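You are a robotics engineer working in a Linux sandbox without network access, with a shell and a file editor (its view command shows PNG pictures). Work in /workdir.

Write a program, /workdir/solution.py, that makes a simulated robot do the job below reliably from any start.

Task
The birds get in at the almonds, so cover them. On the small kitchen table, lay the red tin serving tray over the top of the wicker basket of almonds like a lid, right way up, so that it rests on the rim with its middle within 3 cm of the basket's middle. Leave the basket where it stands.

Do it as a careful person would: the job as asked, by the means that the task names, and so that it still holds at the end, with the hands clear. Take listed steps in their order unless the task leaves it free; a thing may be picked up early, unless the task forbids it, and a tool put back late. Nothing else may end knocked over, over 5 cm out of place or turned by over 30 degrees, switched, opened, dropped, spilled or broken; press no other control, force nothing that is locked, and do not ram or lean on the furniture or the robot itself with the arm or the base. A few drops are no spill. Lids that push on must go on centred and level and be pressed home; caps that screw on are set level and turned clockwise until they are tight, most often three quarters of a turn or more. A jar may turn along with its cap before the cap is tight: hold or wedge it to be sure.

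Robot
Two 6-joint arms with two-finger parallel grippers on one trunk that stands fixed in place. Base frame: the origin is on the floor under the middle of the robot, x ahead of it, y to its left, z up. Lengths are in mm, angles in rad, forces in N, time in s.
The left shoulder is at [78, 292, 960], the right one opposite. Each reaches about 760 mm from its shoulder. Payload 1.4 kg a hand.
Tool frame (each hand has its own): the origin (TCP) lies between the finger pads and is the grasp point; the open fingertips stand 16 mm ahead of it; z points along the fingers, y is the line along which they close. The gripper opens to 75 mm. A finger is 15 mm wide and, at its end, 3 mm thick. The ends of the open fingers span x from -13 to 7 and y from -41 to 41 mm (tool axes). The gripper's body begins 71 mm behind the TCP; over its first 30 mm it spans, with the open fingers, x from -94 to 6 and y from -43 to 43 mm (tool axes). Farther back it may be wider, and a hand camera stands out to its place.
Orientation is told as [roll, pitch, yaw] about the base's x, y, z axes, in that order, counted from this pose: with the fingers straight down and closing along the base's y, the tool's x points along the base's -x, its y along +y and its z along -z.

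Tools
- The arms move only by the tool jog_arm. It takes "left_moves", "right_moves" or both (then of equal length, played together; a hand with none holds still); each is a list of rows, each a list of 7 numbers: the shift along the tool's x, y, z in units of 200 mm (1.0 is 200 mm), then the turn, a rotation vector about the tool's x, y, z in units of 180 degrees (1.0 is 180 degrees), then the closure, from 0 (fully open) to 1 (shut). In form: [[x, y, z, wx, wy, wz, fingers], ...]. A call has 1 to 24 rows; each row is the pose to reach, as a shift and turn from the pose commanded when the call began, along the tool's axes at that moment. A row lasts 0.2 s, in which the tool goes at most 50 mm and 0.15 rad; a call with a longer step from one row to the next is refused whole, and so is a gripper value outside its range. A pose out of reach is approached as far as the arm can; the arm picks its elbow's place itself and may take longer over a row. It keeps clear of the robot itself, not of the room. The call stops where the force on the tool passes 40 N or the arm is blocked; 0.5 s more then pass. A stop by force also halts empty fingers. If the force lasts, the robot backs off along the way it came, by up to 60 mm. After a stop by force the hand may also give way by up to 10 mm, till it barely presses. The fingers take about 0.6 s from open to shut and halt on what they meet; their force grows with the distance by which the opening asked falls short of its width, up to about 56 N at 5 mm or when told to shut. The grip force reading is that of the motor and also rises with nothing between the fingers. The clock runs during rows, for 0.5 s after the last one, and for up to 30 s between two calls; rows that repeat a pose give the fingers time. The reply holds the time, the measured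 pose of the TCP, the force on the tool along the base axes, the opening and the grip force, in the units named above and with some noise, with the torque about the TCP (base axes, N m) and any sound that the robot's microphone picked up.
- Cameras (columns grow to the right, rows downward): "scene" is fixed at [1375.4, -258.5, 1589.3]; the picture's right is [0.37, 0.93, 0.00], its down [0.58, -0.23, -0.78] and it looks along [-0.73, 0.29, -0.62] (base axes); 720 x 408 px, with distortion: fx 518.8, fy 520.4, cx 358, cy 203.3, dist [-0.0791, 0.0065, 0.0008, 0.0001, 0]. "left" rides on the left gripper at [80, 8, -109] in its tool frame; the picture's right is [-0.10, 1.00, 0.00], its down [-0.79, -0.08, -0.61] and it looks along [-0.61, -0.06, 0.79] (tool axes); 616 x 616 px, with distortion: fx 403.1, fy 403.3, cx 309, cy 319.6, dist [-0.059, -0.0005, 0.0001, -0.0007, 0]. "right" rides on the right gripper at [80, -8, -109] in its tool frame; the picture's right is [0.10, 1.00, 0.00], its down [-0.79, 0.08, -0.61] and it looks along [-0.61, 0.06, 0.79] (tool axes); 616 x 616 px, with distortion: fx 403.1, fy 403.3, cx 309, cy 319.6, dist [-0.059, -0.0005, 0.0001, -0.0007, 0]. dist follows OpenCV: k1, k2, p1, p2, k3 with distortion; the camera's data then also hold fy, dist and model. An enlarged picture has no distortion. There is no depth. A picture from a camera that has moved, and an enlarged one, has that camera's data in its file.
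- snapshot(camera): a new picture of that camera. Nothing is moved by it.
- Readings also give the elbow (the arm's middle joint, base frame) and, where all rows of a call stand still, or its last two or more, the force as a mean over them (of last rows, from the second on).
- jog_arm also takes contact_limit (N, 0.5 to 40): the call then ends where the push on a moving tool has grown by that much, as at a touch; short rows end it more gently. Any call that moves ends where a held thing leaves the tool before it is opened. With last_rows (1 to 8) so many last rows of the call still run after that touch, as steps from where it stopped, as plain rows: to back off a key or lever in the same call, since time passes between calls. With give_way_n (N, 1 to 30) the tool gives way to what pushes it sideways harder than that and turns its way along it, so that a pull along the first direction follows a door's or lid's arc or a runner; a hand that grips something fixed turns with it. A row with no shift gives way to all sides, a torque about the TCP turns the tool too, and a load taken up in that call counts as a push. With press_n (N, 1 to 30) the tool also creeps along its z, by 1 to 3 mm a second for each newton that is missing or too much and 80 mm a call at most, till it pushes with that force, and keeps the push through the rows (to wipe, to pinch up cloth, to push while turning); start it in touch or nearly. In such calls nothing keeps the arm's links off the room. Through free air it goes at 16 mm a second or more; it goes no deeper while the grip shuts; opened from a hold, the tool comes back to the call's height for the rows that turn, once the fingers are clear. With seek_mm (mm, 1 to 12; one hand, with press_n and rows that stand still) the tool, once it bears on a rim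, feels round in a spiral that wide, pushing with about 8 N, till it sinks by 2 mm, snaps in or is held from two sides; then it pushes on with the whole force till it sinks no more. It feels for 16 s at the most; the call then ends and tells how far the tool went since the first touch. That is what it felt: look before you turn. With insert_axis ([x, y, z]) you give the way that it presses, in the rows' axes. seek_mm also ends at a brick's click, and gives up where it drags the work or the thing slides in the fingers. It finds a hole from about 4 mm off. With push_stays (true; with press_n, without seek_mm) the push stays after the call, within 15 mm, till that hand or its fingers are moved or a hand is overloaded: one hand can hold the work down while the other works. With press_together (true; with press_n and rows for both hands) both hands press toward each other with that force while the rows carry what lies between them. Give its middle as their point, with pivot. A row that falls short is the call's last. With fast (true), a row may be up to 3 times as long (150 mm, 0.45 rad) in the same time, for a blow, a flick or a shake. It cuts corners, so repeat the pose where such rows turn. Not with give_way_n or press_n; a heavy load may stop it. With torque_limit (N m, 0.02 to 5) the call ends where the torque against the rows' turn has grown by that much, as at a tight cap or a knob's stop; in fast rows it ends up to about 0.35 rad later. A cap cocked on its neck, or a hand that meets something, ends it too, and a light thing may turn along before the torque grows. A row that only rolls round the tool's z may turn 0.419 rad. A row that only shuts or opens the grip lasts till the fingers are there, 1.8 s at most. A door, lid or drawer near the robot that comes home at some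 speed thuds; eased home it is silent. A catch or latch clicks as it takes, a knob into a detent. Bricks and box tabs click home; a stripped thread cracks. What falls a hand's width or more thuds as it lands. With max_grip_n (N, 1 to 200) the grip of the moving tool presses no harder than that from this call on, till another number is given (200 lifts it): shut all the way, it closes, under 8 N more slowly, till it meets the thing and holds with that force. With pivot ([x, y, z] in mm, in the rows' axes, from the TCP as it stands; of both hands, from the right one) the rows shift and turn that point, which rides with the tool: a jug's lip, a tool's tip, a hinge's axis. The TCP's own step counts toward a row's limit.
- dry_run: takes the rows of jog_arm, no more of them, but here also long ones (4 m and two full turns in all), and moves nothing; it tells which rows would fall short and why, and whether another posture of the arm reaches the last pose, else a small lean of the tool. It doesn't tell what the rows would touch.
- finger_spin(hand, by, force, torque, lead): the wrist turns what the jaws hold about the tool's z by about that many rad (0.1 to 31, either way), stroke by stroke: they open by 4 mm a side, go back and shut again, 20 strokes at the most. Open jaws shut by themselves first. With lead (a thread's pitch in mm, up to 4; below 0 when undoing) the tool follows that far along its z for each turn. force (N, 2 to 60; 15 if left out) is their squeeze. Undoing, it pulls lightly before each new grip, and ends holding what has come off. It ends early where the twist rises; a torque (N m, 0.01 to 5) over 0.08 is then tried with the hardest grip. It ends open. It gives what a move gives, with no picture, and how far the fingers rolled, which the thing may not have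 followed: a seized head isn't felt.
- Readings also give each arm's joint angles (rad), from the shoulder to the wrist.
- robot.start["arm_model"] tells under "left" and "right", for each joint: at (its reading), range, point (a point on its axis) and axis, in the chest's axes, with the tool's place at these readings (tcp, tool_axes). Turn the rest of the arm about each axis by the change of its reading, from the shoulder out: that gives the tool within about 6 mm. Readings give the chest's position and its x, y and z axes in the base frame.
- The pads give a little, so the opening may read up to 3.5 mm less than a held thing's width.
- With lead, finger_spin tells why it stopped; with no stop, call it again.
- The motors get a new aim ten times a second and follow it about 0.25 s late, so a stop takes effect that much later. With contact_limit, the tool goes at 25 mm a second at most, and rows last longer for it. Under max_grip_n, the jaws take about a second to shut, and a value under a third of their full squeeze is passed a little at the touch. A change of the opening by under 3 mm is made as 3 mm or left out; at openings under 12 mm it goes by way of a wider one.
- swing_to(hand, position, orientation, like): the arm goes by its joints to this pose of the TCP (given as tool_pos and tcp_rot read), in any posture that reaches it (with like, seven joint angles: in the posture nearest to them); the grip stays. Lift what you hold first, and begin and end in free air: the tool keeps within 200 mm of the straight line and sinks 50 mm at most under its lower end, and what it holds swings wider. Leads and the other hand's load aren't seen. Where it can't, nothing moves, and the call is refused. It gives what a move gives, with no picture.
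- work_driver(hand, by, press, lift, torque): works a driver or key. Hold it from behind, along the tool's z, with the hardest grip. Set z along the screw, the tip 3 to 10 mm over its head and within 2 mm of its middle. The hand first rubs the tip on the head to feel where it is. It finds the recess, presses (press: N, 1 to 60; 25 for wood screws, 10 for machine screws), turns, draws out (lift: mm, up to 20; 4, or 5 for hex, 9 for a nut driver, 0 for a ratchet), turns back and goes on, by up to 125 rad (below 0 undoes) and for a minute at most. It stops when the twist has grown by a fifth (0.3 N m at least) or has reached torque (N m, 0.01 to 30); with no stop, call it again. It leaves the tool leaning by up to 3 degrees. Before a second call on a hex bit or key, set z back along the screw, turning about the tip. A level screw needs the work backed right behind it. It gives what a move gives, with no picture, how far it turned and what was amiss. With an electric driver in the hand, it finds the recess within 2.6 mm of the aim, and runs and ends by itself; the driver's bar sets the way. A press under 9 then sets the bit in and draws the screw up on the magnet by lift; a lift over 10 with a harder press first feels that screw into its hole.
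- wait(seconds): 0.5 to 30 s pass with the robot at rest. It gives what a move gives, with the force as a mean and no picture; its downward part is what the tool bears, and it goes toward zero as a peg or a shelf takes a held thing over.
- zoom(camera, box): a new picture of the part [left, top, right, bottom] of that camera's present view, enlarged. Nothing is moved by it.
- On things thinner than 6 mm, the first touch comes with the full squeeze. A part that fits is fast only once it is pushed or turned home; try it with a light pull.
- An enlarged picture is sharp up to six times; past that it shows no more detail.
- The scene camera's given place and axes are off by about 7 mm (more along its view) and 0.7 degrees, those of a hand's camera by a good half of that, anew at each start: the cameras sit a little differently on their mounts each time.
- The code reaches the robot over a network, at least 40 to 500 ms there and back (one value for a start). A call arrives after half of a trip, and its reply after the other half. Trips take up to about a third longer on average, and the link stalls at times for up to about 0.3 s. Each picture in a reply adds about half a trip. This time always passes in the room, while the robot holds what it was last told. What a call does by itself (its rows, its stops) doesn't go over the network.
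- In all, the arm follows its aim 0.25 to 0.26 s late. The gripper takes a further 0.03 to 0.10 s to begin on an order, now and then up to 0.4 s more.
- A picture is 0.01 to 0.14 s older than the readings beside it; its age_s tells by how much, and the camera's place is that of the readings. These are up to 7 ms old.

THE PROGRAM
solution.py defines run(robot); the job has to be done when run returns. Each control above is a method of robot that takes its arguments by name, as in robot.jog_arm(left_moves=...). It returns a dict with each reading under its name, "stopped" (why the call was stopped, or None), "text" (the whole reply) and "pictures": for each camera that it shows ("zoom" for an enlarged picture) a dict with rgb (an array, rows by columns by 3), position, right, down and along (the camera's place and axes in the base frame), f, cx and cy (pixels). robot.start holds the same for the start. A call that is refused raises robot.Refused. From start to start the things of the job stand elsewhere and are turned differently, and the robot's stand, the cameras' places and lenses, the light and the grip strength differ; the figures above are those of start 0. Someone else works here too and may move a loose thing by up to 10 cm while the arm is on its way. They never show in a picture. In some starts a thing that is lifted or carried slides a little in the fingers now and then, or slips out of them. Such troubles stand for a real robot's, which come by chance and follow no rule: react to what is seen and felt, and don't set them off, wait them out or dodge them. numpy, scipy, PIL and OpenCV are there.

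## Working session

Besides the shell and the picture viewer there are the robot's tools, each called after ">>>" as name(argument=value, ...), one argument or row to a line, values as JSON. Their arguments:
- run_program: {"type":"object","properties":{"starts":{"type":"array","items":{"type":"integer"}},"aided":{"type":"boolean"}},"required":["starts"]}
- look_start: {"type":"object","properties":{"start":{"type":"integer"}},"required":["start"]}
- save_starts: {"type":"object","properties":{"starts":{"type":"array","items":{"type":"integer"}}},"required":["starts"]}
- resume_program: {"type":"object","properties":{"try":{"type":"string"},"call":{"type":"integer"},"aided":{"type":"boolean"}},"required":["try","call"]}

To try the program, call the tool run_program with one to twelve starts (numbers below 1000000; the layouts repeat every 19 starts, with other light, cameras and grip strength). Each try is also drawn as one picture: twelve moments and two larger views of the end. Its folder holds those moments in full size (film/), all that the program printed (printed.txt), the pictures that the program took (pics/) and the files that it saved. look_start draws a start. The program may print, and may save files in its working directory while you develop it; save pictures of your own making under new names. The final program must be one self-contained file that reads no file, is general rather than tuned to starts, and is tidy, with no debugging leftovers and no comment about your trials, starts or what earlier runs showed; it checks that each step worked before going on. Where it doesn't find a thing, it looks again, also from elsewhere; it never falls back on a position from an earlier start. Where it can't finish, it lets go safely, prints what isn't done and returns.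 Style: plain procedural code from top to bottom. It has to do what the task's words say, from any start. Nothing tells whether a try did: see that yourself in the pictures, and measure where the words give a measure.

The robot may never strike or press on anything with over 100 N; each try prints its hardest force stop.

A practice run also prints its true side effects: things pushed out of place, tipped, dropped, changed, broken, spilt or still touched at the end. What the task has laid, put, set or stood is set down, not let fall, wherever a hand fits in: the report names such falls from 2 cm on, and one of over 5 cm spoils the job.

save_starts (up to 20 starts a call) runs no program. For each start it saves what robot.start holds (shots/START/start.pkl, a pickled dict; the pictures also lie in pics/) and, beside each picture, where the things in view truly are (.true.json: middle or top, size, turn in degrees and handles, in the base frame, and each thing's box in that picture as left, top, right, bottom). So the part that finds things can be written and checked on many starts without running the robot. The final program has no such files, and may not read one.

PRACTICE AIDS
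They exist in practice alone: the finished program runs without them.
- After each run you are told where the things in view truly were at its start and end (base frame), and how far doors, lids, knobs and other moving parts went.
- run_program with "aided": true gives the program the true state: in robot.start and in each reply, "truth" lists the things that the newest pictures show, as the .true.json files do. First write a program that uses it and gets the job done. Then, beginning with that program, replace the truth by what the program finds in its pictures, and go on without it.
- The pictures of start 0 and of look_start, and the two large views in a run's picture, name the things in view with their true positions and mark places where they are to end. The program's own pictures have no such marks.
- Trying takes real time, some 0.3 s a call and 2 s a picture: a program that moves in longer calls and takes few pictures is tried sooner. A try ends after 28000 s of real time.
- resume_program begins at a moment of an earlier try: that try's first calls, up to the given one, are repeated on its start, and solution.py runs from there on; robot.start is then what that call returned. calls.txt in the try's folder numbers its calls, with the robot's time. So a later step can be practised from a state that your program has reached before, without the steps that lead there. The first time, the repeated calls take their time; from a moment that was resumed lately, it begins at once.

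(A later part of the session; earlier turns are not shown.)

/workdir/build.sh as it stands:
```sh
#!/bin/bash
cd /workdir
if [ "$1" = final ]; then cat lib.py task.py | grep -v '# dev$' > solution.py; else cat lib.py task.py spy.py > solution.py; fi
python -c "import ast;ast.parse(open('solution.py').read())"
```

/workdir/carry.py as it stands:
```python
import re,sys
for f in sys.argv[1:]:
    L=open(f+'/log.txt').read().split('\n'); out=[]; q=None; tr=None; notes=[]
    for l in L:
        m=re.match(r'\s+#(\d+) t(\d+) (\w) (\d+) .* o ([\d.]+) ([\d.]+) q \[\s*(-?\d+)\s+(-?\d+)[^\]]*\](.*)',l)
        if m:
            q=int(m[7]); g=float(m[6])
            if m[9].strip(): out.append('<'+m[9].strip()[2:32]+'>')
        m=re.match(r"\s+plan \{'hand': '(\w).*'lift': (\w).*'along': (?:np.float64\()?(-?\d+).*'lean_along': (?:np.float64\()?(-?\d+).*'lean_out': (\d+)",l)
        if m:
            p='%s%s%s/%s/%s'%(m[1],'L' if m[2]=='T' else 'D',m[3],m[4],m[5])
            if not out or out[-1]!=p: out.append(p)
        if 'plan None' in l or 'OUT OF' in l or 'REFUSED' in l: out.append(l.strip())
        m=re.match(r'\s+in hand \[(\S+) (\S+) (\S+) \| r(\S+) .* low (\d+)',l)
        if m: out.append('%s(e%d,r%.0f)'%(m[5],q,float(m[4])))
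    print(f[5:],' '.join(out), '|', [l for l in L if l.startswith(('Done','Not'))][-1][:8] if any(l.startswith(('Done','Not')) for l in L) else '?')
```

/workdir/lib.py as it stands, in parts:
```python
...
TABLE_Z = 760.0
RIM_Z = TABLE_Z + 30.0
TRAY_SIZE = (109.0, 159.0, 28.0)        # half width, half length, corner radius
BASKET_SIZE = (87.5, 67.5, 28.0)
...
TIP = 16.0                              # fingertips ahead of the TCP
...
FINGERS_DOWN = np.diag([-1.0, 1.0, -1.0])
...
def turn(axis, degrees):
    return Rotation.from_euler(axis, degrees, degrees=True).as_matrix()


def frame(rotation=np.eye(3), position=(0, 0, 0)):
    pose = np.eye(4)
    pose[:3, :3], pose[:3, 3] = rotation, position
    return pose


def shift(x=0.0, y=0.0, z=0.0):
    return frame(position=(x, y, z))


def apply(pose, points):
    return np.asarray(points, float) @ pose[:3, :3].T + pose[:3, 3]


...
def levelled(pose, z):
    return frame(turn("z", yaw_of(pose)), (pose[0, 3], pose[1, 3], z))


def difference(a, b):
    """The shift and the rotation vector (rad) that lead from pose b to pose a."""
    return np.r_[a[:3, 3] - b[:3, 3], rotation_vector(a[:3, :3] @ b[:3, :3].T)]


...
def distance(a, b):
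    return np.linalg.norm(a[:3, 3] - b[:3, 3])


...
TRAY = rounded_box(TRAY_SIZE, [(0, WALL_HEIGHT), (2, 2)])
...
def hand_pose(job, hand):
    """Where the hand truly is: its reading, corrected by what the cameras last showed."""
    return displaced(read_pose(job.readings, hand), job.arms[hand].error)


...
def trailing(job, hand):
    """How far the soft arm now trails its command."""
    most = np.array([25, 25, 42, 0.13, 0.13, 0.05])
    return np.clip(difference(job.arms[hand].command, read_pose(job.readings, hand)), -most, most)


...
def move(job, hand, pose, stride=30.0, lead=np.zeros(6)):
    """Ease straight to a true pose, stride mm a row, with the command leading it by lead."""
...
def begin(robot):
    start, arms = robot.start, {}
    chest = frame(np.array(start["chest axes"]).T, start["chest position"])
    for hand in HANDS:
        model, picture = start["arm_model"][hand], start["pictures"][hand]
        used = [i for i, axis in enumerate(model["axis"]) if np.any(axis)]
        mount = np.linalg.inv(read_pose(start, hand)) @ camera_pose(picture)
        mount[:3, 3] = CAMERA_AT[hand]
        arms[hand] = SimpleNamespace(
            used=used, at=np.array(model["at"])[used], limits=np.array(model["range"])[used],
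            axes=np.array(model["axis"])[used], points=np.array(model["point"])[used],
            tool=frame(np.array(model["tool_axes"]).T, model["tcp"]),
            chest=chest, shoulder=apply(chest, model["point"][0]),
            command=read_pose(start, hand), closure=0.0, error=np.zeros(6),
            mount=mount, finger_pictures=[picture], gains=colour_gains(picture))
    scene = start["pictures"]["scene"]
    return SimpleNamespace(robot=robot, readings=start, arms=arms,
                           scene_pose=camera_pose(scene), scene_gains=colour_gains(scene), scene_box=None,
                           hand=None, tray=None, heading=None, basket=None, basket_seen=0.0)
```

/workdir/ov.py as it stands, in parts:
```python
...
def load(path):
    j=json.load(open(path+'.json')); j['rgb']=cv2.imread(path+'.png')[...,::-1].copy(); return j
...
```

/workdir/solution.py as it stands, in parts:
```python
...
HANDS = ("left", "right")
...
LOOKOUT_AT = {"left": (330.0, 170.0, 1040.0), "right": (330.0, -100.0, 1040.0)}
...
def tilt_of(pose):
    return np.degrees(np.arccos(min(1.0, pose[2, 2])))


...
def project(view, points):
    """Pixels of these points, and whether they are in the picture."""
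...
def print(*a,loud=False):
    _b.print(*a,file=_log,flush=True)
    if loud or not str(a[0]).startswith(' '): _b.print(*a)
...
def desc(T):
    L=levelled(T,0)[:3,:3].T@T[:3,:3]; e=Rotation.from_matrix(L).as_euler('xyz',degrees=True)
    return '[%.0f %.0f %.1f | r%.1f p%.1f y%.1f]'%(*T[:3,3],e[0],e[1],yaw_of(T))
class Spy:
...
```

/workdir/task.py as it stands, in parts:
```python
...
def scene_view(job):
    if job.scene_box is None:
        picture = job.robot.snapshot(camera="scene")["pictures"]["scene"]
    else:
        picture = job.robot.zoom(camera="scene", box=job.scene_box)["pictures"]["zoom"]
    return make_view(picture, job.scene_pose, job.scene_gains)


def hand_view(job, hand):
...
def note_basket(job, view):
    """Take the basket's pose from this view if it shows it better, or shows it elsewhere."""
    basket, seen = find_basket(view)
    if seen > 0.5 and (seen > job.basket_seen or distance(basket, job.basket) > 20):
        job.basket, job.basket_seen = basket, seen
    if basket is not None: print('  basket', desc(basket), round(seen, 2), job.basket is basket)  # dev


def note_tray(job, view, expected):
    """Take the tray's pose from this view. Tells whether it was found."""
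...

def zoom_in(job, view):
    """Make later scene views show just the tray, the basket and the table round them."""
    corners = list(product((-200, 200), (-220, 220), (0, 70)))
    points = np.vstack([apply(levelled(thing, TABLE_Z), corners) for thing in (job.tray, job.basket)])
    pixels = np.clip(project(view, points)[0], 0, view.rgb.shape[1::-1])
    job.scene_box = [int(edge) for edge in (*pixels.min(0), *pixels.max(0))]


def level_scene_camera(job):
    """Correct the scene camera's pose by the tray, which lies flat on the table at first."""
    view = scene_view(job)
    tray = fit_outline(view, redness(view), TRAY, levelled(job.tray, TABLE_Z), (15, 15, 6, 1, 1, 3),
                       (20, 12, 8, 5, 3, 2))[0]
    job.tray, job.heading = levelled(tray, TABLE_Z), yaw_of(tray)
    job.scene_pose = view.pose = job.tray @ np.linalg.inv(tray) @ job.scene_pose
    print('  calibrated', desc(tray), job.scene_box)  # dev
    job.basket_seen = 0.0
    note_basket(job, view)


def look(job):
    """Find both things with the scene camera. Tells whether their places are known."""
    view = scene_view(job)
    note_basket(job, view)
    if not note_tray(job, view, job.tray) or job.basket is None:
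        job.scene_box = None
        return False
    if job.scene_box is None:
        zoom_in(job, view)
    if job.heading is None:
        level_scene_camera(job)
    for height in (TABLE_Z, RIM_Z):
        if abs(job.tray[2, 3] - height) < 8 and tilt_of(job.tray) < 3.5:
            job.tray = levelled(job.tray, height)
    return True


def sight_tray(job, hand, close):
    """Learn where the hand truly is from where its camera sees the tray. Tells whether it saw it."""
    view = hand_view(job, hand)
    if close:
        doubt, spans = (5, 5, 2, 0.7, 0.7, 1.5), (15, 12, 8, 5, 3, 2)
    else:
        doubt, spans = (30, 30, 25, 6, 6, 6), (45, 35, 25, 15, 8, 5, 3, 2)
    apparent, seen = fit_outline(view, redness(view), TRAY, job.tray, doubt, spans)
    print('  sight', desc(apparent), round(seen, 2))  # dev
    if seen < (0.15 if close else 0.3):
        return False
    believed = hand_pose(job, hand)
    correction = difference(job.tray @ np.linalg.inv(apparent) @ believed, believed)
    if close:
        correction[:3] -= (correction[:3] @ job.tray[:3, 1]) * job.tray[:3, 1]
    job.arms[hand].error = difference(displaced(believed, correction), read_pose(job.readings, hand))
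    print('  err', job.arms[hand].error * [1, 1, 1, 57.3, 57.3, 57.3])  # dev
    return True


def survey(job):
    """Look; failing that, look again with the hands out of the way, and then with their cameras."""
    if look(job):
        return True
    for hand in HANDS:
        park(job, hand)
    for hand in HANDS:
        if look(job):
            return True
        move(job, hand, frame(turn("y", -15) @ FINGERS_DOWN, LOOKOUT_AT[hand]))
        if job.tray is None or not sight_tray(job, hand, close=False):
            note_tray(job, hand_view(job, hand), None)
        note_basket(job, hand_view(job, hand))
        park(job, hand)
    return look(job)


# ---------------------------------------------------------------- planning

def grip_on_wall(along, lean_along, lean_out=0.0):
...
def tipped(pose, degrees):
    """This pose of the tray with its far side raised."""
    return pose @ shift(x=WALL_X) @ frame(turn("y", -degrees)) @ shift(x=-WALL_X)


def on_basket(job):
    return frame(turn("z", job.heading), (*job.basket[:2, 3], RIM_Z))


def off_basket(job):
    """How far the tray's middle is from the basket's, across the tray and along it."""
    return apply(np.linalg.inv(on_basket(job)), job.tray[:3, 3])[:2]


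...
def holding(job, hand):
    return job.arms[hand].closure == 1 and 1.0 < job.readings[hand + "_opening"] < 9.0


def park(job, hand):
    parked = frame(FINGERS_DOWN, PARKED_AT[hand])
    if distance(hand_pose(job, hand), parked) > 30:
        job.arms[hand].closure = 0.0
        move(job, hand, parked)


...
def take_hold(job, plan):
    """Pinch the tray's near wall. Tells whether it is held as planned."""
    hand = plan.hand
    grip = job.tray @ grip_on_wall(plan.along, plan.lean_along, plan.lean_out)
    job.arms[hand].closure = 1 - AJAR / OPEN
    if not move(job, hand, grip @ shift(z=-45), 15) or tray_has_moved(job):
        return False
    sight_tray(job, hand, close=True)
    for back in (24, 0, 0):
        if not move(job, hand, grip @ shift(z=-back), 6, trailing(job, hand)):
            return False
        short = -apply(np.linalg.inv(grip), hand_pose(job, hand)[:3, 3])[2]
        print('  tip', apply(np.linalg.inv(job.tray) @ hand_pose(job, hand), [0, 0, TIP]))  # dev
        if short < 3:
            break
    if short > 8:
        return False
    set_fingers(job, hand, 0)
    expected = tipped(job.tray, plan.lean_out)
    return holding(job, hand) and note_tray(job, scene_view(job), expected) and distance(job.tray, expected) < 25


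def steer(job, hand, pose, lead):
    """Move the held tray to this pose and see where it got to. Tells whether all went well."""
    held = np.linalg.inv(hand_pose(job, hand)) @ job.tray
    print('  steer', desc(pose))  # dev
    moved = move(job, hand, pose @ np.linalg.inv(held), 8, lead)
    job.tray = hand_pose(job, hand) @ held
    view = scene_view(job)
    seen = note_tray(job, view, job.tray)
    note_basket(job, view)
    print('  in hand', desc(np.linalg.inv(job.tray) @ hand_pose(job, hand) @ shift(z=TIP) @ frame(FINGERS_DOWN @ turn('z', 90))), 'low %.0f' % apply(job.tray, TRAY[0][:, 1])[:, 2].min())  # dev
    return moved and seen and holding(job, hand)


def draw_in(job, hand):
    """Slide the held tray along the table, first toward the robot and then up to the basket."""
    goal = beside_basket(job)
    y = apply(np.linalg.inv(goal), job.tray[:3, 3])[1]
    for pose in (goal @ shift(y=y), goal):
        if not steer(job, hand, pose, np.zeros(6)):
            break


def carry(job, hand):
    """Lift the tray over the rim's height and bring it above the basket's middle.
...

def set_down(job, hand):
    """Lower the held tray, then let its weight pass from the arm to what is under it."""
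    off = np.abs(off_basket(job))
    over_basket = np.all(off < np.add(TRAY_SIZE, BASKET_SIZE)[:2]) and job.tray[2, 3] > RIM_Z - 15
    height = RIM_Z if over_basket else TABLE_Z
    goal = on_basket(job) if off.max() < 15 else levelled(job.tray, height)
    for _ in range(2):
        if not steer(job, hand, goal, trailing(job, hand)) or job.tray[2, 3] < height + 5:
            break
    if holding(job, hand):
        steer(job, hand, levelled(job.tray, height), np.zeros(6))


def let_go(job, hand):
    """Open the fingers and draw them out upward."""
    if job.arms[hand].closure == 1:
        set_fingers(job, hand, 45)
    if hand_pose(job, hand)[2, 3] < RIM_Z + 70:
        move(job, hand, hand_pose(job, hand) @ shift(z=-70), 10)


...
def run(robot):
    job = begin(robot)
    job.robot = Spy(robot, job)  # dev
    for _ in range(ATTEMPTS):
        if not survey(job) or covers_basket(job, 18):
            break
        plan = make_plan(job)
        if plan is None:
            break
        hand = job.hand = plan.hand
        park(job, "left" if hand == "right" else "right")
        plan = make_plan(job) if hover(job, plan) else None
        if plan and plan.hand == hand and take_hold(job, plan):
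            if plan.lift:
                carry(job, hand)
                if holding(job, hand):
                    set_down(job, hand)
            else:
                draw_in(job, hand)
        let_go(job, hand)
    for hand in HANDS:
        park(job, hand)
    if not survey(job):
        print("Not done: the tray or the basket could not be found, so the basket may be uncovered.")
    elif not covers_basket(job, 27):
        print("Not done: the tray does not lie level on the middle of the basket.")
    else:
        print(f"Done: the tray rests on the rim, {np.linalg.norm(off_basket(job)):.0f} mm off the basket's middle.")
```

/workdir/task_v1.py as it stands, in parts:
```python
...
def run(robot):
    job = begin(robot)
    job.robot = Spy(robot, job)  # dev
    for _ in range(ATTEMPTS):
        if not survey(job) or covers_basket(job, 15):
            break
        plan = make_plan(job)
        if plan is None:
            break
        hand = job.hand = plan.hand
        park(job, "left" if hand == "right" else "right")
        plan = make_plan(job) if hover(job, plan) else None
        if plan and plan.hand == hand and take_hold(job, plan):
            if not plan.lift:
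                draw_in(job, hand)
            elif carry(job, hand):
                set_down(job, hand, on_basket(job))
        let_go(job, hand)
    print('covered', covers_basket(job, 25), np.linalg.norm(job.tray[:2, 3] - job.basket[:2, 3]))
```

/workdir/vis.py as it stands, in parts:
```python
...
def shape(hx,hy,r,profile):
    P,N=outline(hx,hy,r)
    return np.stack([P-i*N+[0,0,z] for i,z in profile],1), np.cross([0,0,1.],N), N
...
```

```bash
cd /workdir; grep -n "max_grip" runs/007_start11/solution.py | head -3; python - <<'EOF'
s=open('task.py').read()
a=s.index("def steer(job"); b=s.index("def draw_in")
s=s[:a]+'''def in_hand(job, hand):
    return np.linalg.inv(hand_pose(job, hand)) @ job.tray


def steer(job, hand, pose, lead):
    """Move the held tray to this pose and see where it got to. Tells whether it is still held well."""
    held = in_hand(job, hand)
    print('  steer', desc(pose))  # dev
    moved = move(job, hand, pose @ np.linalg.inv(held), 8, lead)
    job.tray = hand_pose(job, hand) @ held
    view = scene_view(job)
    seen = note_tray(job, view, job.tray)
    note_basket(job, view)
    slid = np.degrees(np.linalg.norm(difference(in_hand(job, hand), job.first_held)[3:]))
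    print('  in hand', desc(np.linalg.inv(job.tray) @ hand_pose(job, hand) @ shift(z=TIP) @ frame(FINGERS_DOWN @ turn('z', 90))), 'low %.0f' % apply(job.tray, TRAY[0][:, 1])[:, 2].min())  # dev
    return moved and seen and holding(job, hand) and slid < 15


'''+s[b:]
s=s.replace('''    expected = tipped(job.tray, plan.lean_out)
    return holding(job, hand) and note_tray(job, scene_view(job), expected) and distance(job.tray, expected) < 25
''','''    expected = tipped(job.tray, plan.lean_out)
    seen = note_tray(job, scene_view(job), expected)
    job.first_held = in_hand(job, hand)
    return holding(job, hand) and seen and distance(job.tray, expected) < 25
''')
a=s.index("def set_down(job"); b=s.index("def let_go")
s=s[:a]+'''def set_on_rim(job, hand):
    """Lower the tray onto the basket, then let its weight pass from the arm to the rim."""
    for _ in range(2):
        if not steer(job, hand, on_basket(job), trailing(job, hand)):
            return False
        if job.tray[2, 3] < RIM_Z + 5:
            break
    return steer(job, hand, levelled(job.tray, RIM_Z), np.zeros(6))


def put_down(job, hand):
    """Sink the hand straight down till the tray rests on what is under it."""
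    over_basket = np.all(np.abs(off_basket(job)) < np.add(TRAY_SIZE, BASKET_SIZE)[:2])
    pose = hand_pose(job, hand)
    above = apply(pose, (0, 0, TIP))[2] - (RIM_Z if over_basket else TABLE_Z) - 8
    move(job, hand, shift(z=-max(above, 0)) @ pose, 8)


'''+s[b:]
s=s.replace('''            if plan.lift:
                carry(job, hand)
                if holding(job, hand):
                    set_down(job, hand)
            else:
                draw_in(job, hand)
''','''            if not plan.lift:
                draw_in(job, hand)
            elif not (carry(job, hand) and set_on_rim(job, hand)) and holding(job, hand):
                put_down(job, hand)
''')
open('task.py','w').write(s)
s=open('lib.py').read()
s=s.replace("hand=None, tray=None,","hand=None, first_held=None, tray=None,")
open('lib.py','w').write(s)
s=open('carry.py').read()
s=s.replace("""            if m[9].strip(): out.append('<'+m[9].strip()[2:32]+'>')""","""            x=re.sub(r"'stops so far[^']*'(, )?",'',m[9]).strip()
            if len(x)>2: out.append('<'+x[2:60].replace('stopped in ','')+'>')""")
open('carry.py','w').write(s)
EOF
./build.sh; cat >> solution.py <<'EOF'

_old=Spy.__getattr__
def _weak(s,name):
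    g=_old(s,name)
    if name=='jog_arm': return lambda **kw: g(max_grip_n=28,**kw)
    return g
Spy.__getattr__=_weak
_fb=find_basket
def find_basket(view):
    return (None,0.0) if view.pose[0,3]>1000 else _fb(view)
EOF
```

```text
507:    set_fingers(job,hand,0,max_grip_n=35)
```

>>> run_program(
  starts=[16,1],
  aided=true,
)

```text
start 16: the program ran to its end; ended at 67 s after 40 calls; force stops 0; side effects: none; picture: runs/016_start16/film.png
truly, at the start (base frame, mm): tin serving tray middle [712.0, 70.0, 771.0], turned 135.0 degrees; almond basket middle [537.0, 240.0, 775.0], turned 45.0 degrees; unshelled almond middle [477.0, 232.0, 775.0], turned 45.0 degrees; unshelled almond middle [505.0, 205.0, 775.0], turned 43.0 degrees; unshelled almond middle [514.0, 266.0, 775.0], turned 49.0 degrees; unshelled almond middle [529.0, 183.0, 775.0], turned 49.0 degrees; unshelled almond middle [537.0, 241.0, 775.0], turned 35.0 degrees; unshelled almond middle [546.0, 301.0, 775.0], turned 37.0 degrees; unshelled almond middle [563.0, 217.0, 775.0], turned 49.0 degrees; unshelled almond middle [570.0, 274.0, 775.0], turned 37.0 degrees; unshelled almond middle [595.0, 248.0, 775.0], turned 54.0 degrees
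truly, at the end (base frame, mm): tin serving tray middle [540.0, 236.0, 801.0], turned 135.0 degrees; almond basket middle [537.0, 240.0, 775.0], turned 45.0 degrees
Done: the tray rests on the rim, 2 mm off the basket's middle.

start 1: the program ran to its end; ended at 100 s after 62 calls; force stops 0; side effects: none; picture: runs/016_start1/film.png
truly, at the start (base frame, mm): tin serving tray middle [434.0, -474.0, 771.0], turned 90.0 degrees; almond basket middle [450.0, -210.0, 775.0], turned 0.0 degrees; unshelled almond middle [401.0, -173.0, 775.0], turned 0.0 degrees; unshelled almond middle [402.0, -212.0, 775.0], turned -2.0 degrees; unshelled almond middle [452.0, -175.0, 775.0], turned 4.0 degrees; unshelled almond middle [403.0, -244.0, 775.0], turned 4.0 degrees; unshelled almond middle [450.0, -209.0, 775.0], turned -10.0 degrees; unshelled almond middle [452.0, -244.0, 775.0], turned 4.0 degrees; unshelled almond middle [499.0, -173.0, 775.0], turned -8.0 degrees; unshelled almond middle [497.0, -209.0, 775.0], turned -8.0 degrees; unshelled almond middle [496.0, -245.0, 775.0], turned 9.0 degrees; yellow purse middle [665.0, -250.0, 868.0], turned 55.0 degrees
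truly, at the end (base frame, mm): tin serving tray middle [449.0, -212.0, 801.0], turned 90.0 degrees; almond basket middle [450.0, -210.0, 775.0], turned 0.0 degrees; unshelled almond middle [401.0, -173.0, 775.0], turned 0.0 degrees; unshelled almond middle [402.0, -212.0, 775.0], turned -2.0 degrees; unshelled almond middle [403.0, -244.0, 775.0], turned 4.0 degrees; unshelled almond middle [450.0, -209.0, 775.0], turned -10.0 degrees; unshelled almond middle [452.0, -244.0, 775.0], turned 4.0 degrees; unshelled almond middle [499.0, -173.0, 775.0], turned -8.0 degrees
Done: the tray rests on the rim, 5 mm off the basket's middle.
```

```bash
cd /workdir; python carry.py runs/016_*; for r in 016_start16 016_start1; do grep -E "TRUE|basket|sight|tray|plan|#" runs/$r/log.txt | grep -v yel | sed 's/  */ /g; s/\.0\b//g; s/np\.float64//g' | cut -c1-110 | head -24; echo; done
```

```text
016_start1 rL0/0/0 804(e118,r0) 811(e121,r0) 810(e124,r0) <row 8 (right hand): the held thing left the too> 764(e127,r-6) rL0/0/0 804(e125,r0) 810(e127,r0) 808(e128,r-0) 808(e129,r-0) 810(e126,r-0) 809(e125,r-1) 795(e126,r-1) 790(e126,r-0) | Done: th
016_start16 lL80/27/0 793(e46,r-28) 805(e51,r-29) 809(e60,r-28) 811(e73,r-28) 812(e93,r-28) 813(e109,r-28) 809(e122,r-28) 812(e126,r-29) 800(e128,r-30) 791(e129,r-30) 788(e129,r-30) | Done: th
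 TRUE tin [712, 70, 771] 135 0 [760, 782]
 TRUE alm [537, 240, 775] 45 0 [760, 790]
 basket [532 238 760 | r-0 p-0 y43.4] 0.95 True
 tray [710 63 768.1 | r1.8 p1.5 y44.2] 0.96
 basket [543 231 760 | r-0 p-0 y44] 0.92 True
 plan {'hand': 'left', 'lift': True, 'along': (80), 'lean_along': (27), 'lean_out': 0}
 #3 t5 r 8 [ 222 -157 999] [ 0.3 0.1 -0.2] F [1 2 1] o 75.1 0.1 q [104 79 34] 
 #4 t8 l 13 [526 106 906] [ 2. -16.1 -20.7] F [-7 3 -1] o 75.1 0.2 q [43 67 2] 
 basket [543 232 760 | r-0 p0 y43.5] 0.81 False
 tray [710 63 760.1 | r0.2 p0.8 y44.3] 0.94
 sight [715 54 763.8 | r-0.2 p-1.3 y41.1] 0.74
 plan {'hand': 'left', 'lift': True, 'along': (80), 'lean_along': (27), 'lean_out': 0}
 #7 t14 l 15 [564 66 828] [ 1.8 -27.3 -49.2] F [-5 3 1] o 30 0 q [ 57 40 -22] 
 basket [543 232 760 | r-0 p-0 y44.3] 0.82 False
 tray [710 63 760 | r0.3 p0.9 y44.3] 0.94
 sight [711 62 764.1 | r-1 p-0.8 y44.6] 0.48
 #10 t17 l 8 [568 58 806] [ 2. -28.1 -49.9] F [-6 3 1] o 30 0.1 q [ 57 36 -22] 
 #11 t20 l 8 [577 49 784] [ 2.1 -28.4 -50.1] F [-6 4 2] o 30 0.1 q [ 53 35 -22] 
 #12 t23 l 3 [580 47 784] [ 2.7 -29.1 -49.8] F [-5 3 3] o 3 30 q [ 53 34 -21] 
 TRUE tin [713, 70, 771] 135 0 [760, 782]
 tray [711 63 760.5 | r0.2 p0.7 y44.3] 0.86
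 #14 t27 l 14 [579 47 829] [ 2.3 -28.5 -49.8] F [ 1 -1 -4] o 3 30.7 q [ 46 44 -22] 
 TRUE tin [710, 68, 809] 135 2 [792, 827]
 tray [709 62 798.2 | r1.3 p2.1 y44] 0.9

 TRUE tin [434, -474, 771] 90 0 [760, 782]
 TRUE alm [450, -210, 775] 0 0 [760, 790]
 basket [445 -212 760 | r-0 p0 y-0.3] 0.76 True
 tray [436 -466 750.5 | r0.6 p0.7 y-0] 1
 basket [450 -205 760 | r-0 p0 y0.2] 0.92 True
 plan {'hand': 'right', 'lift': True, 'along': (0), 'lean_along': (0), 'lean_out': 0}
 #3 t6 l 19 [ 248 420 1018] [0.8 0.2 0. ] F [-2 -2 -2] o 75 0 q [ 97 83 -26] 
 #4 t10 r 16 [ 350 -406 905] [ 0.4 -0.8 -64.5] F [0 1 2] o 75 0.1 q [102 59 39] 
 tray [436 -466 759.4 | r0.1 p0 y-0.1] 0.92
 sight [428 -473 757.3 | r0.7 p1.5 y-2.1] 0.72
 plan {'hand': 'right', 'lift': True, 'along': (0), 'lean_along': (0), 'lean_out': 0}
 #7 t15 r 14 [ 328 -470 830] [ -1.2 0.5 -91.4] F [0 2 2] o 30 0.1 q [109 46 52] 
 TRUE tin [402, -451, 771] 90 0 [760, 782]
 tray [403 -444 760.6 | r-0 p-0.8 y-0.5] 0.76
 #9 t19 r 11 [ 326 -469 894] [ -2.1 1.1 -91.5] F [ 1 0 -2] o 30 0.1 q [101 61 52] 
 tray [403 -445 760.7 | r-0.3 p-0.4 y-0.5] 0.82
 plan {'hand': 'right', 'lift': True, 'along': (0), 'lean_along': (0), 'lean_out': 0}
 #11 t22 r 8 [ 314 -390 901] [ -1.5 1.3 -68.3] F [ 3 -2 0] o 75 0 q [111 59 42] 
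 tray [403 -445 760.5 | r-0.4 p-0.6 y-0.5] 0.86
 sight [405 -442 760 | r0.1 p0.1 y0.2] 0.69
 plan {'hand': 'right', 'lift': True, 'along': (0), 'lean_along': (0), 'lean_out': 0}
 #14 t26 r 13 [ 297 -447 830] [ -1.1 0.4 -91.3] F [1 1 1] o 30 0.1 q [120 43 52] 
 tray [403 -445 760.8 | r-0.2 p-0.7 y-0.4] 0.66
 sight [405 -446 759 | r0.3 p-0.3 y-0.8] 0.36
```

```bash
cd /workdir; ./build.sh; cat >> solution.py <<'EOF'

_fb=find_basket
def find_basket(view):
    return (None,0.0) if view.pose[2,3]>1350 else _fb(view)
EOF
```

```text
(no output)
```

>>> run_program(
  starts=[11,1,4],
  aided=true,
)

```text
start 11: the program ran to its end; ended at 57 s after 38 calls; force stops 0; side effects: none; picture: runs/017_start11/film.png
truly, at the start (base frame, mm): tin serving tray middle [642.0, 39.0, 771.0], turned 135.0 degrees; almond basket middle [502.0, 276.0, 775.0], turned 45.0 degrees; unshelled almond middle [442.0, 267.0, 775.0], turned 45.0 degrees; unshelled almond middle [470.0, 241.0, 775.0], turned 43.0 degrees; unshelled almond middle [479.0, 301.0, 775.0], turned 49.0 degrees; unshelled almond middle [493.0, 218.0, 775.0], turned 49.0 degrees; unshelled almond middle [501.0, 277.0, 775.0], turned 35.0 degrees; unshelled almond middle [528.0, 253.0, 775.0], turned 49.0 degrees; unshelled almond middle [511.0, 337.0, 775.0], turned 37.0 degrees; unshelled almond middle [534.0, 310.0, 775.0], turned 37.0 degrees; unshelled almond middle [560.0, 283.0, 775.0], turned 54.0 degrees; yellow purse middle [682.0, 399.0, 868.0], turned 100.0 degrees
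truly, at the end (base frame, mm): tin serving tray middle [501.0, 274.0, 801.0], turned 135.0 degrees; almond basket middle [502.0, 276.0, 775.0], turned 45.0 degrees; fridge door middle [289.0, -473.0, 727.0], turned to 0.0 degrees (shut 0.0, open 105.0)
truly, parts that move: fridge door turns from 0 (shut) to 105 (open) degrees: 0 at the start, 0 to 0 on the way, 0 at the end
Done: the tray rests on the rim, 4 mm off the basket's middle.

start 1: the program ran to its end; ended at 76 s after 50 calls; force stops 0; side effects: none; picture: runs/017_start1/film.png
truly, at the start (base frame, mm): tin serving tray middle [434.0, -474.0, 771.0], turned 90.0 degrees; almond basket middle [450.0, -210.0, 775.0], turned 0.0 degrees; unshelled almond middle [401.0, -173.0, 775.0], turned 0.0 degrees; unshelled almond middle [402.0, -212.0, 775.0], turned -2.0 degrees; unshelled almond middle [452.0, -175.0, 775.0], turned 4.0 degrees; unshelled almond middle [403.0, -244.0, 775.0], turned 4.0 degrees; unshelled almond middle [450.0, -209.0, 775.0], turned -10.0 degrees; unshelled almond middle [452.0, -244.0, 775.0], turned 4.0 degrees; unshelled almond middle [499.0, -173.0, 775.0], turned -8.0 degrees; unshelled almond middle [497.0, -209.0, 775.0], turned -8.0 degrees; unshelled almond middle [496.0, -245.0, 775.0], turned 9.0 degrees; yellow purse middle [665.0, -250.0, 868.0], turned 55.0 degrees
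truly, at the end (base frame, mm): tin serving tray middle [426.0, -226.0, 801.0], turned 91.0 degrees; almond basket middle [450.0, -210.0, 775.0], turned 0.0 degrees; unshelled almond middle [401.0, -173.0, 775.0], turned 0.0 degrees; unshelled almond middle [452.0, -175.0, 775.0], turned 4.0 degrees; unshelled almond middle [450.0, -209.0, 775.0], turned -10.0 degrees; unshelled almond middle [499.0, -173.0, 775.0], turned -8.0 degrees; unshelled almond middle [497.0, -209.0, 775.0], turned -8.0 degrees; unshelled almond middle [497.0, -246.0, 775.0], turned 9.0 degrees
Done: the tray rests on the rim, 5 mm off the basket's middle.

start 4: the program ran to its end; ended at 60 s after 45 calls; force stops 0; side effects: none; picture: runs/017_start4/film.png
truly, at the start (base frame, mm): tin serving tray middle [605.0, -65.0, 771.0], turned 135.0 degrees; almond basket middle [431.0, 205.0, 775.0], turned 45.0 degrees; unshelled almond middle [371.0, 196.0, 775.0], turned 45.0 degrees; unshelled almond middle [408.0, 231.0, 775.0], turned 49.0 degrees; unshelled almond middle [399.0, 170.0, 775.0], turned 43.0 degrees; unshelled almond middle [431.0, 206.0, 775.0], turned 35.0 degrees; unshelled almond middle [440.0, 266.0, 775.0], turned 37.0 degrees; unshelled almond middle [423.0, 148.0, 775.0], turned 49.0 degrees; unshelled almond middle [457.0, 182.0, 775.0], turned 49.0 degrees; unshelled almond middle [463.0, 239.0, 775.0], turned 37.0 degrees; unshelled almond middle [489.0, 213.0, 775.0], turned 54.0 degrees; yellow purse middle [612.0, 329.0, 868.0], turned 100.0 degrees
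truly, at the end (base frame, mm): tin serving tray middle [429.0, 204.0, 801.0], turned 135.0 degrees; almond basket middle [431.0, 205.0, 775.0], turned 45.0 degrees; unshelled almond middle [440.0, 266.0, 775.0], turned 37.0 degrees; unshelled almond middle [408.0, 231.0, 775.0], turned 49.0 degrees; unshelled almond middle [371.0, 196.0, 775.0], turned 45.0 degrees; unshelled almond middle [463.0, 239.0, 775.0], turned 37.0 degrees; unshelled almond middle [431.0, 206.0, 775.0], turned 35.0 degrees; unshelled almond middle [399.0, 170.0, 775.0], turned 43.0 degrees; unshelled almond middle [457.0, 182.0, 775.0], turned 49.0 degrees; unshelled almond middle [489.0, 213.0, 775.0], turned 54.0 degrees; unshelled almond middle [423.0, 148.0, 775.0], turned 49.0 degrees; yellow purse middle [612.0, 329.0, 868.0], turned 100.0 degrees
Done: the tray rests on the rim, 2 mm off the basket's middle.
```

```bash
cd /workdir; python carry.py runs/017_*; for r in 017_start11 017_start1 017_start4; do python -c "
import json;print(json.load(open('shots/${r#*start}/pics/000_scene.json')).get('position'))"; grep -E "TRUE|basket|sight|tray|plan|#|err" runs/$r/log.txt | grep -v yel | sed 's/  */ /g; s/\.0\b//g; s/np\.float64//g' | cut -c1-110 | head -21; echo; done; ls runs/017_start1/pics | head -20
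```

```text
017_start1 rL0/0/0 807(e109,r-0) 811(e111,r-0) 809(e116,r-0) 811(e123,r-0) 809(e127,r-0) 808(e129,r-0) 804(e129,r-0) 783(e130,r1) 777(e129,r2) | Done: th
017_start11 lL20/27/0 800(e39,r-27) 806(e52,r-27) 810(e68,r-28) 814(e88,r-27) 812(e103,r-28) 812(e117,r-28) 811(e124,r-28) 798(e127,r-28) 793(e127,r-28) 792(e127,r-28) | Done: th
017_start4 rL0/0/0 rL20/0/0 809(e41,r0) 801(e49,r0) 809(e55,r0) 810(e59,r0) 811(e59,r0) 815(e56,r1) 807(e46,r1) 809(e35,r1) 794(e39,r1) 792(e39,r0) | Done: th
[948.0, -463.9, 1312.0]
 TRUE tin [642, 39, 771] 135 0 [760, 782]
 TRUE alm [502, 276, 775] 45 0 [760, 790]
 basket [499 272 760 | r-0 p0 y45.7] 0.96 True
 tray [639 36 762.6 | r-0.2 p0.2 y45] 0.98
 basket [500 271 760 | r-0 p0 y45.1] 0.98 True
 plan {'hand': 'left', 'lift': True, 'along': (20), 'lean_along': (27), 'lean_out': 0}
 #3 t4 r 9 [ 222 -156 999] [ 0. 0. -0.3] F [2 2 2] o 75 0 q [104 79 35] 
 #4 t8 l 13 [498 35 907] [ 1.9 -16.3 -20. ] F [-7 4 -2] o 75 0 q [36 70 11] 
 basket [500 271 760 | r-0 p-0 y45] 0.98 False
 tray [639 37 760 | r-0 p0 y44.9] 1
 sight [639 35 758.3 | r-2 p3.1 y46.8] 0.82
 err [-1.2 -2. -0.2 3.6 -0.7 -1.9]
 plan {'hand': 'left', 'lift': True, 'along': (20), 'lean_along': (27), 'lean_out': 0}
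 #7 t12 l 14 [532 -4 830] [ -3.4 -29.5 -41.3] F [-1 0 2] o 30.4 0 q [59 36 -8] 
 basket [500 271 760 | r-0 p0 y45.3] 0.97 False
 tray [639 38 759.7 | r0 p-0 y44.9] 0.97
 sight [640 36 759.2 | r0.2 p0.3 y45] 0.43
 err [-1.2 -1.9 -0.1 3.7 -1.1 -2. ]
 #10 t15 l 8 [535 -8 801] [ -3.7 -28.7 -41.5] F [-6 4 0] o 30.4 0 q [57 34 -9] 
 #11 t17 l 7 [548 -18 784] [ -3.8 -28.8 -41.5] F [-8 4 1] o 30.4 0.1 q [49 36 -9] 
 #12 t19 l 3 [547 -19 784] [ -4.1 -28.9 -41.5] F [-2 2 2] o 2.7 54.6 q [49 36 -8] 

[151.1, -907.2, 1411.5]
 TRUE tin [434, -474, 771] 90 0 [760, 782]
 TRUE alm [450, -210, 775] 0 0 [760, 790]
 tray [436 -466 750.5 | r0.6 p0.7 y-0] 1
 #2 t5 l 19 [ 249 420 1019] [0.8 0.1 0. ] F [-2 -2 -2] o 75 0 q [ 97 84 -26] 
 #3 t8 r 12 [ 217 -162 1001] [ 0. 0.3 -0.1] F [-1 -1 -1] o 75 0.1 q [105 80 34] 
 tray [436 -466 750.4 | r0.6 p0.6 y-0] 1
 #5 t12 l 12 [ 326 172 1039] [ -0.3 -14.6 0. ] F [-3 3 -3] o 75 0 q [87 76 24] 
 sight [436 -466 750.4 | r0.6 p0.6 y-0] 0
 tray [636 479 758.3 | r-1.7 p-2.8 y-48.2] 0.28
 #9 t18 l 12 [ 249 417 1019] [0. 0. 0.3] F [-1 -2 -2] o 75 0 q [ 97 84 -26] 
 tray [436 -466 750.3 | r0.6 p0.6 y0] 1
 #11 t20 r 8 [ 328 -101 1042] [ 0.1 -14.8 -0.1] F [-2 -2 -2] o 75 0 q [75 79 35] 
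 sight [424 -488 749.2 | r-0 p0.9 y-1.3] 0.29
 tray [370 -432 758 | r-1.3 p-0.4 y-91.5] 0.28
 basket [434 -217 760 | r0 p0 y-0.5] 0.82 True
 #15 t25 r 8 [ 222 -158 1002] [-0.3 -0.4 0. ] F [1 2 2] o 75 0 q [104 80 34] 
 tray [436 -466 750.2 | r0.7 p0.6 y0] 1
 plan {'hand': 'right', 'lift': True, 'along': (0), 'lean_along': (0), 'lean_out': 0}
 #18 t30 r 16 [ 347 -404 902] [ -0.3 0. -64.6] F [-4 1 -1] o 75 0 q [103 60 39] 
 tray [436 -467 760.2 | r-0 p0.1 y-0.1] 0.92
 sight [428 -473 757.4 | r0.8 p1.7 y-2] 0.72

[963.6, -253.0, 1490.3]
 TRUE tin [605, -65, 771] 135 0 [760, 782]
 TRUE alm [431, 205, 775] 45 0 [760, 790]
 tray [591 -70 762.7 | r0.4 p1.2 y45.4] 0.99
 #2 t3 l 11 [ 249 421 1019] [0.3 0.3 0.1] F [-2 -2 -3] o 75 0 q [ 97 84 -26] 
 #3 t5 r 7 [ 221 -159 1000] [-0.4 -0.2 0. ] F [0 2 1] o 75 0.1 q [104 80 34] 
 tray [591 -69 762 | r0.5 p1.3 y45.5] 0.99
 #5 t8 l 12 [ 328 172 1039] [ -0.2 -14.4 -0.2] F [-2 3 -3] o 75 0 q [86 76 24] 
 sight [604 -70 764.2 | r-0.1 p-0.4 y44.3] 0.79
 err [-10.8 -0.9 1.9 -0.8 1.6 1.1]
 basket [414 198 760 | r0 p0 y46.2] 0.96 True
 #8 t13 l 12 [ 260 420 1017] [ 1. -1.6 -1.1] F [-3 -1 -2] o 75 0.1 q [ 97 82 -26] 
 tray [590 -69 761.7 | r0.5 p1.3 y45.4] 0.99
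 plan {'hand': 'right', 'lift': True, 'along': (0), 'lean_along': (0), 'lean_out': 0}
 #11 t16 r 13 [478 -98 905] [ 2.4 -0.3 -19. ] F [-6 -2 0] o 75 0 q [38 83 40] 
 tray [591 -68 758.6 | r0.2 p0.3 y45.4] 0.94
 sight [606 -64 761.7 | r-0.9 p0.1 y45.6] 0.78
 err [-13.8 -5.9 -0.8 0.7 0.6 -0.2]
 plan {'hand': 'right', 'lift': True, 'along': (20), 'lean_along': (0), 'lean_out': 0}
 #14 t21 r 13 [ 514 -123 832] [ 0.2 -1.1 -43.8] F [-10 -3 0] o 29.7 0.1 q [44 73 60] 
 tray [591 -68 758.4 | r0.2 p-0 y45.3] 0.82
 sight [588 -69 759.5 | r0.1 p0.1 y45.6] 0.37

000_left.json
000_left.png
000_right.json
000_right.png
000_scene.json
000_scene.png
001_scene.json
001_scene.png
005_scene.json
005_scene.png
007_left.json
007_left.png
008_left.json
008_left.png
009_left.json
009_left.png
012_scene.json
012_scene.png
014_right.json
014_right.png
```

```bash
cd /workdir; python - <<'EOF'
s=open('task.py').read()
a=s.index("def zoom_in(job"); b=s.index("def level_scene_camera")
s=s[:a]+'''def zoom_in(job, view):
    """Make later scene views show just the tray, the basket and the table round them."""
    corners = list(product((-200, 200), (-220, 220), (0, 70)))
    things = [levelled(thing, TABLE_Z) for thing in (job.tray, job.basket) if thing is not None]
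    pixels = project(view, np.vstack([apply(thing, corners) for thing in things]))[0]
    pixels = np.clip(pixels, 0, view.rgb.shape[1::-1])
    job.scene_box = [int(edge) for edge in (*pixels.min(0), *pixels.max(0))]


'''+s[b:]
a=s.index("def look(job"); b=s.index("def sight_tray")
s=s[:a]+'''def look(job):
    """Find both things with the scene camera. Tells whether their places are known."""
    view = scene_view(job)
    note_basket(job, view)
    found = note_tray(job, view, job.tray)
    if found and job.scene_box is None:
        zoom_in(job, view)
    if found and job.heading is None:
        level_scene_camera(job)
    if not found or job.basket is None:
        job.scene_box = None
        return False
    for height in (TABLE_Z, RIM_Z):
        if abs(job.tray[2, 3] - height) < 8 and tilt_of(job.tray) < 3.5:
            job.tray = levelled(job.tray, height)
    return True


'''+s[b:]
a=s.index("def survey(job"); b=s.index("# ---------------------------------------------------------------- planning")
s=s[:a]+'''def survey(job):
    """Look; failing that, look again with the hands out of the way, and then with their cameras."""
    if look(job):
        return True
    for hand in HANDS:
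        park(job, hand)
    for hand, yaw in product(HANDS, (0, -35)):
        if look(job):
            return True
        move(job, hand, frame(turn("z", yaw) @ turn("y", -15) @ FINGERS_DOWN, LOOKOUT_AT[hand]))
        if job.tray is not None and sight_tray(job, hand, close=False):
            note_basket(job, hand_view(job, hand))
        else:
            note_tray(job, hand_view(job, hand), None)
        park(job, hand)
    return look(job)


'''+s[b:]
open('task.py','w').write(s)
EOF
./build.sh; cat >> solution.py <<'EOF'

_fb=find_basket
def find_basket(view):
    return (None,0.0) if view.pose[2,3]>1270 else _fb(view)
EOF
```

```text
(no output)
```

>>> run_program(
  starts=[11,1],
  aided=true,
)

```text
start 11: the program ran to its end; ended at 63 s after 45 calls; force stops 0; side effects: none; picture: runs/018_start11/film.png
truly, at the start (base frame, mm): tin serving tray middle [642.0, 39.0, 771.0], turned 135.0 degrees; almond basket middle [502.0, 276.0, 775.0], turned 45.0 degrees; unshelled almond middle [442.0, 267.0, 775.0], turned 45.0 degrees; unshelled almond middle [470.0, 241.0, 775.0], turned 43.0 degrees; unshelled almond middle [479.0, 301.0, 775.0], turned 49.0 degrees; unshelled almond middle [493.0, 218.0, 775.0], turned 49.0 degrees; unshelled almond middle [501.0, 277.0, 775.0], turned 35.0 degrees; unshelled almond middle [528.0, 253.0, 775.0], turned 49.0 degrees; unshelled almond middle [511.0, 337.0, 775.0], turned 37.0 degrees; unshelled almond middle [534.0, 310.0, 775.0], turned 37.0 degrees; unshelled almond middle [560.0, 283.0, 775.0], turned 54.0 degrees; yellow purse middle [682.0, 399.0, 868.0], turned 100.0 degrees
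truly, at the end (base frame, mm): tin serving tray middle [500.0, 276.0, 801.0], turned 135.0 degrees; almond basket middle [502.0, 276.0, 775.0], turned 45.0 degrees; fridge door middle [289.0, -473.0, 727.0], turned to 0.0 degrees (shut 0.0, open 105.0)
truly, parts that move: fridge door turns from 0 (shut) to 105 (open) degrees: 0 at the start, 0 to 0 on the way, 0 at the end
Done: the tray rests on the rim, 5 mm off the basket's middle.

start 1: the program ran to its end; ended at 88 s after 58 calls; force stops 0; side effects: none; picture: runs/018_start1/film.png
truly, at the start (base frame, mm): tin serving tray middle [434.0, -474.0, 771.0], turned 90.0 degrees; almond basket middle [450.0, -210.0, 775.0], turned 0.0 degrees; unshelled almond middle [401.0, -173.0, 775.0], turned 0.0 degrees; unshelled almond middle [402.0, -212.0, 775.0], turned -2.0 degrees; unshelled almond middle [452.0, -175.0, 775.0], turned 4.0 degrees; unshelled almond middle [403.0, -244.0, 775.0], turned 4.0 degrees; unshelled almond middle [450.0, -209.0, 775.0], turned -10.0 degrees; unshelled almond middle [452.0, -244.0, 775.0], turned 4.0 degrees; unshelled almond middle [499.0, -173.0, 775.0], turned -8.0 degrees; unshelled almond middle [497.0, -209.0, 775.0], turned -8.0 degrees; unshelled almond middle [496.0, -245.0, 775.0], turned 9.0 degrees; yellow purse middle [665.0, -250.0, 868.0], turned 55.0 degrees
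truly, at the end (base frame, mm): tin serving tray middle [448.0, -208.0, 801.0], turned 90.0 degrees; almond basket middle [450.0, -210.0, 775.0], turned 0.0 degrees; unshelled almond middle [401.0, -173.0, 775.0], turned 0.0 degrees; unshelled almond middle [402.0, -212.0, 775.0], turned -2.0 degrees; unshelled almond middle [403.0, -244.0, 775.0], turned 4.0 degrees; unshelled almond middle [452.0, -175.0, 775.0], turned 4.0 degrees; unshelled almond middle [450.0, -209.0, 775.0], turned -10.0 degrees; unshelled almond middle [452.0, -244.0, 775.0], turned 4.0 degrees; unshelled almond middle [499.0, -173.0, 775.0], turned -8.0 degrees; unshelled almond middle [497.0, -209.0, 775.0], turned -8.0 degrees; unshelled almond middle [496.0, -245.0, 775.0], turned 9.0 degrees
Done: the tray rests on the rim, 5 mm off the basket's middle.
```

```bash
cd /workdir; ./build.sh; tail -3 solution.py | cut -c1-100
```

```text
                            e=difference(s.aim[h],M); R=turn('z',s.job.heading); print('        off'
            s.truth(r); return r
        return g
```

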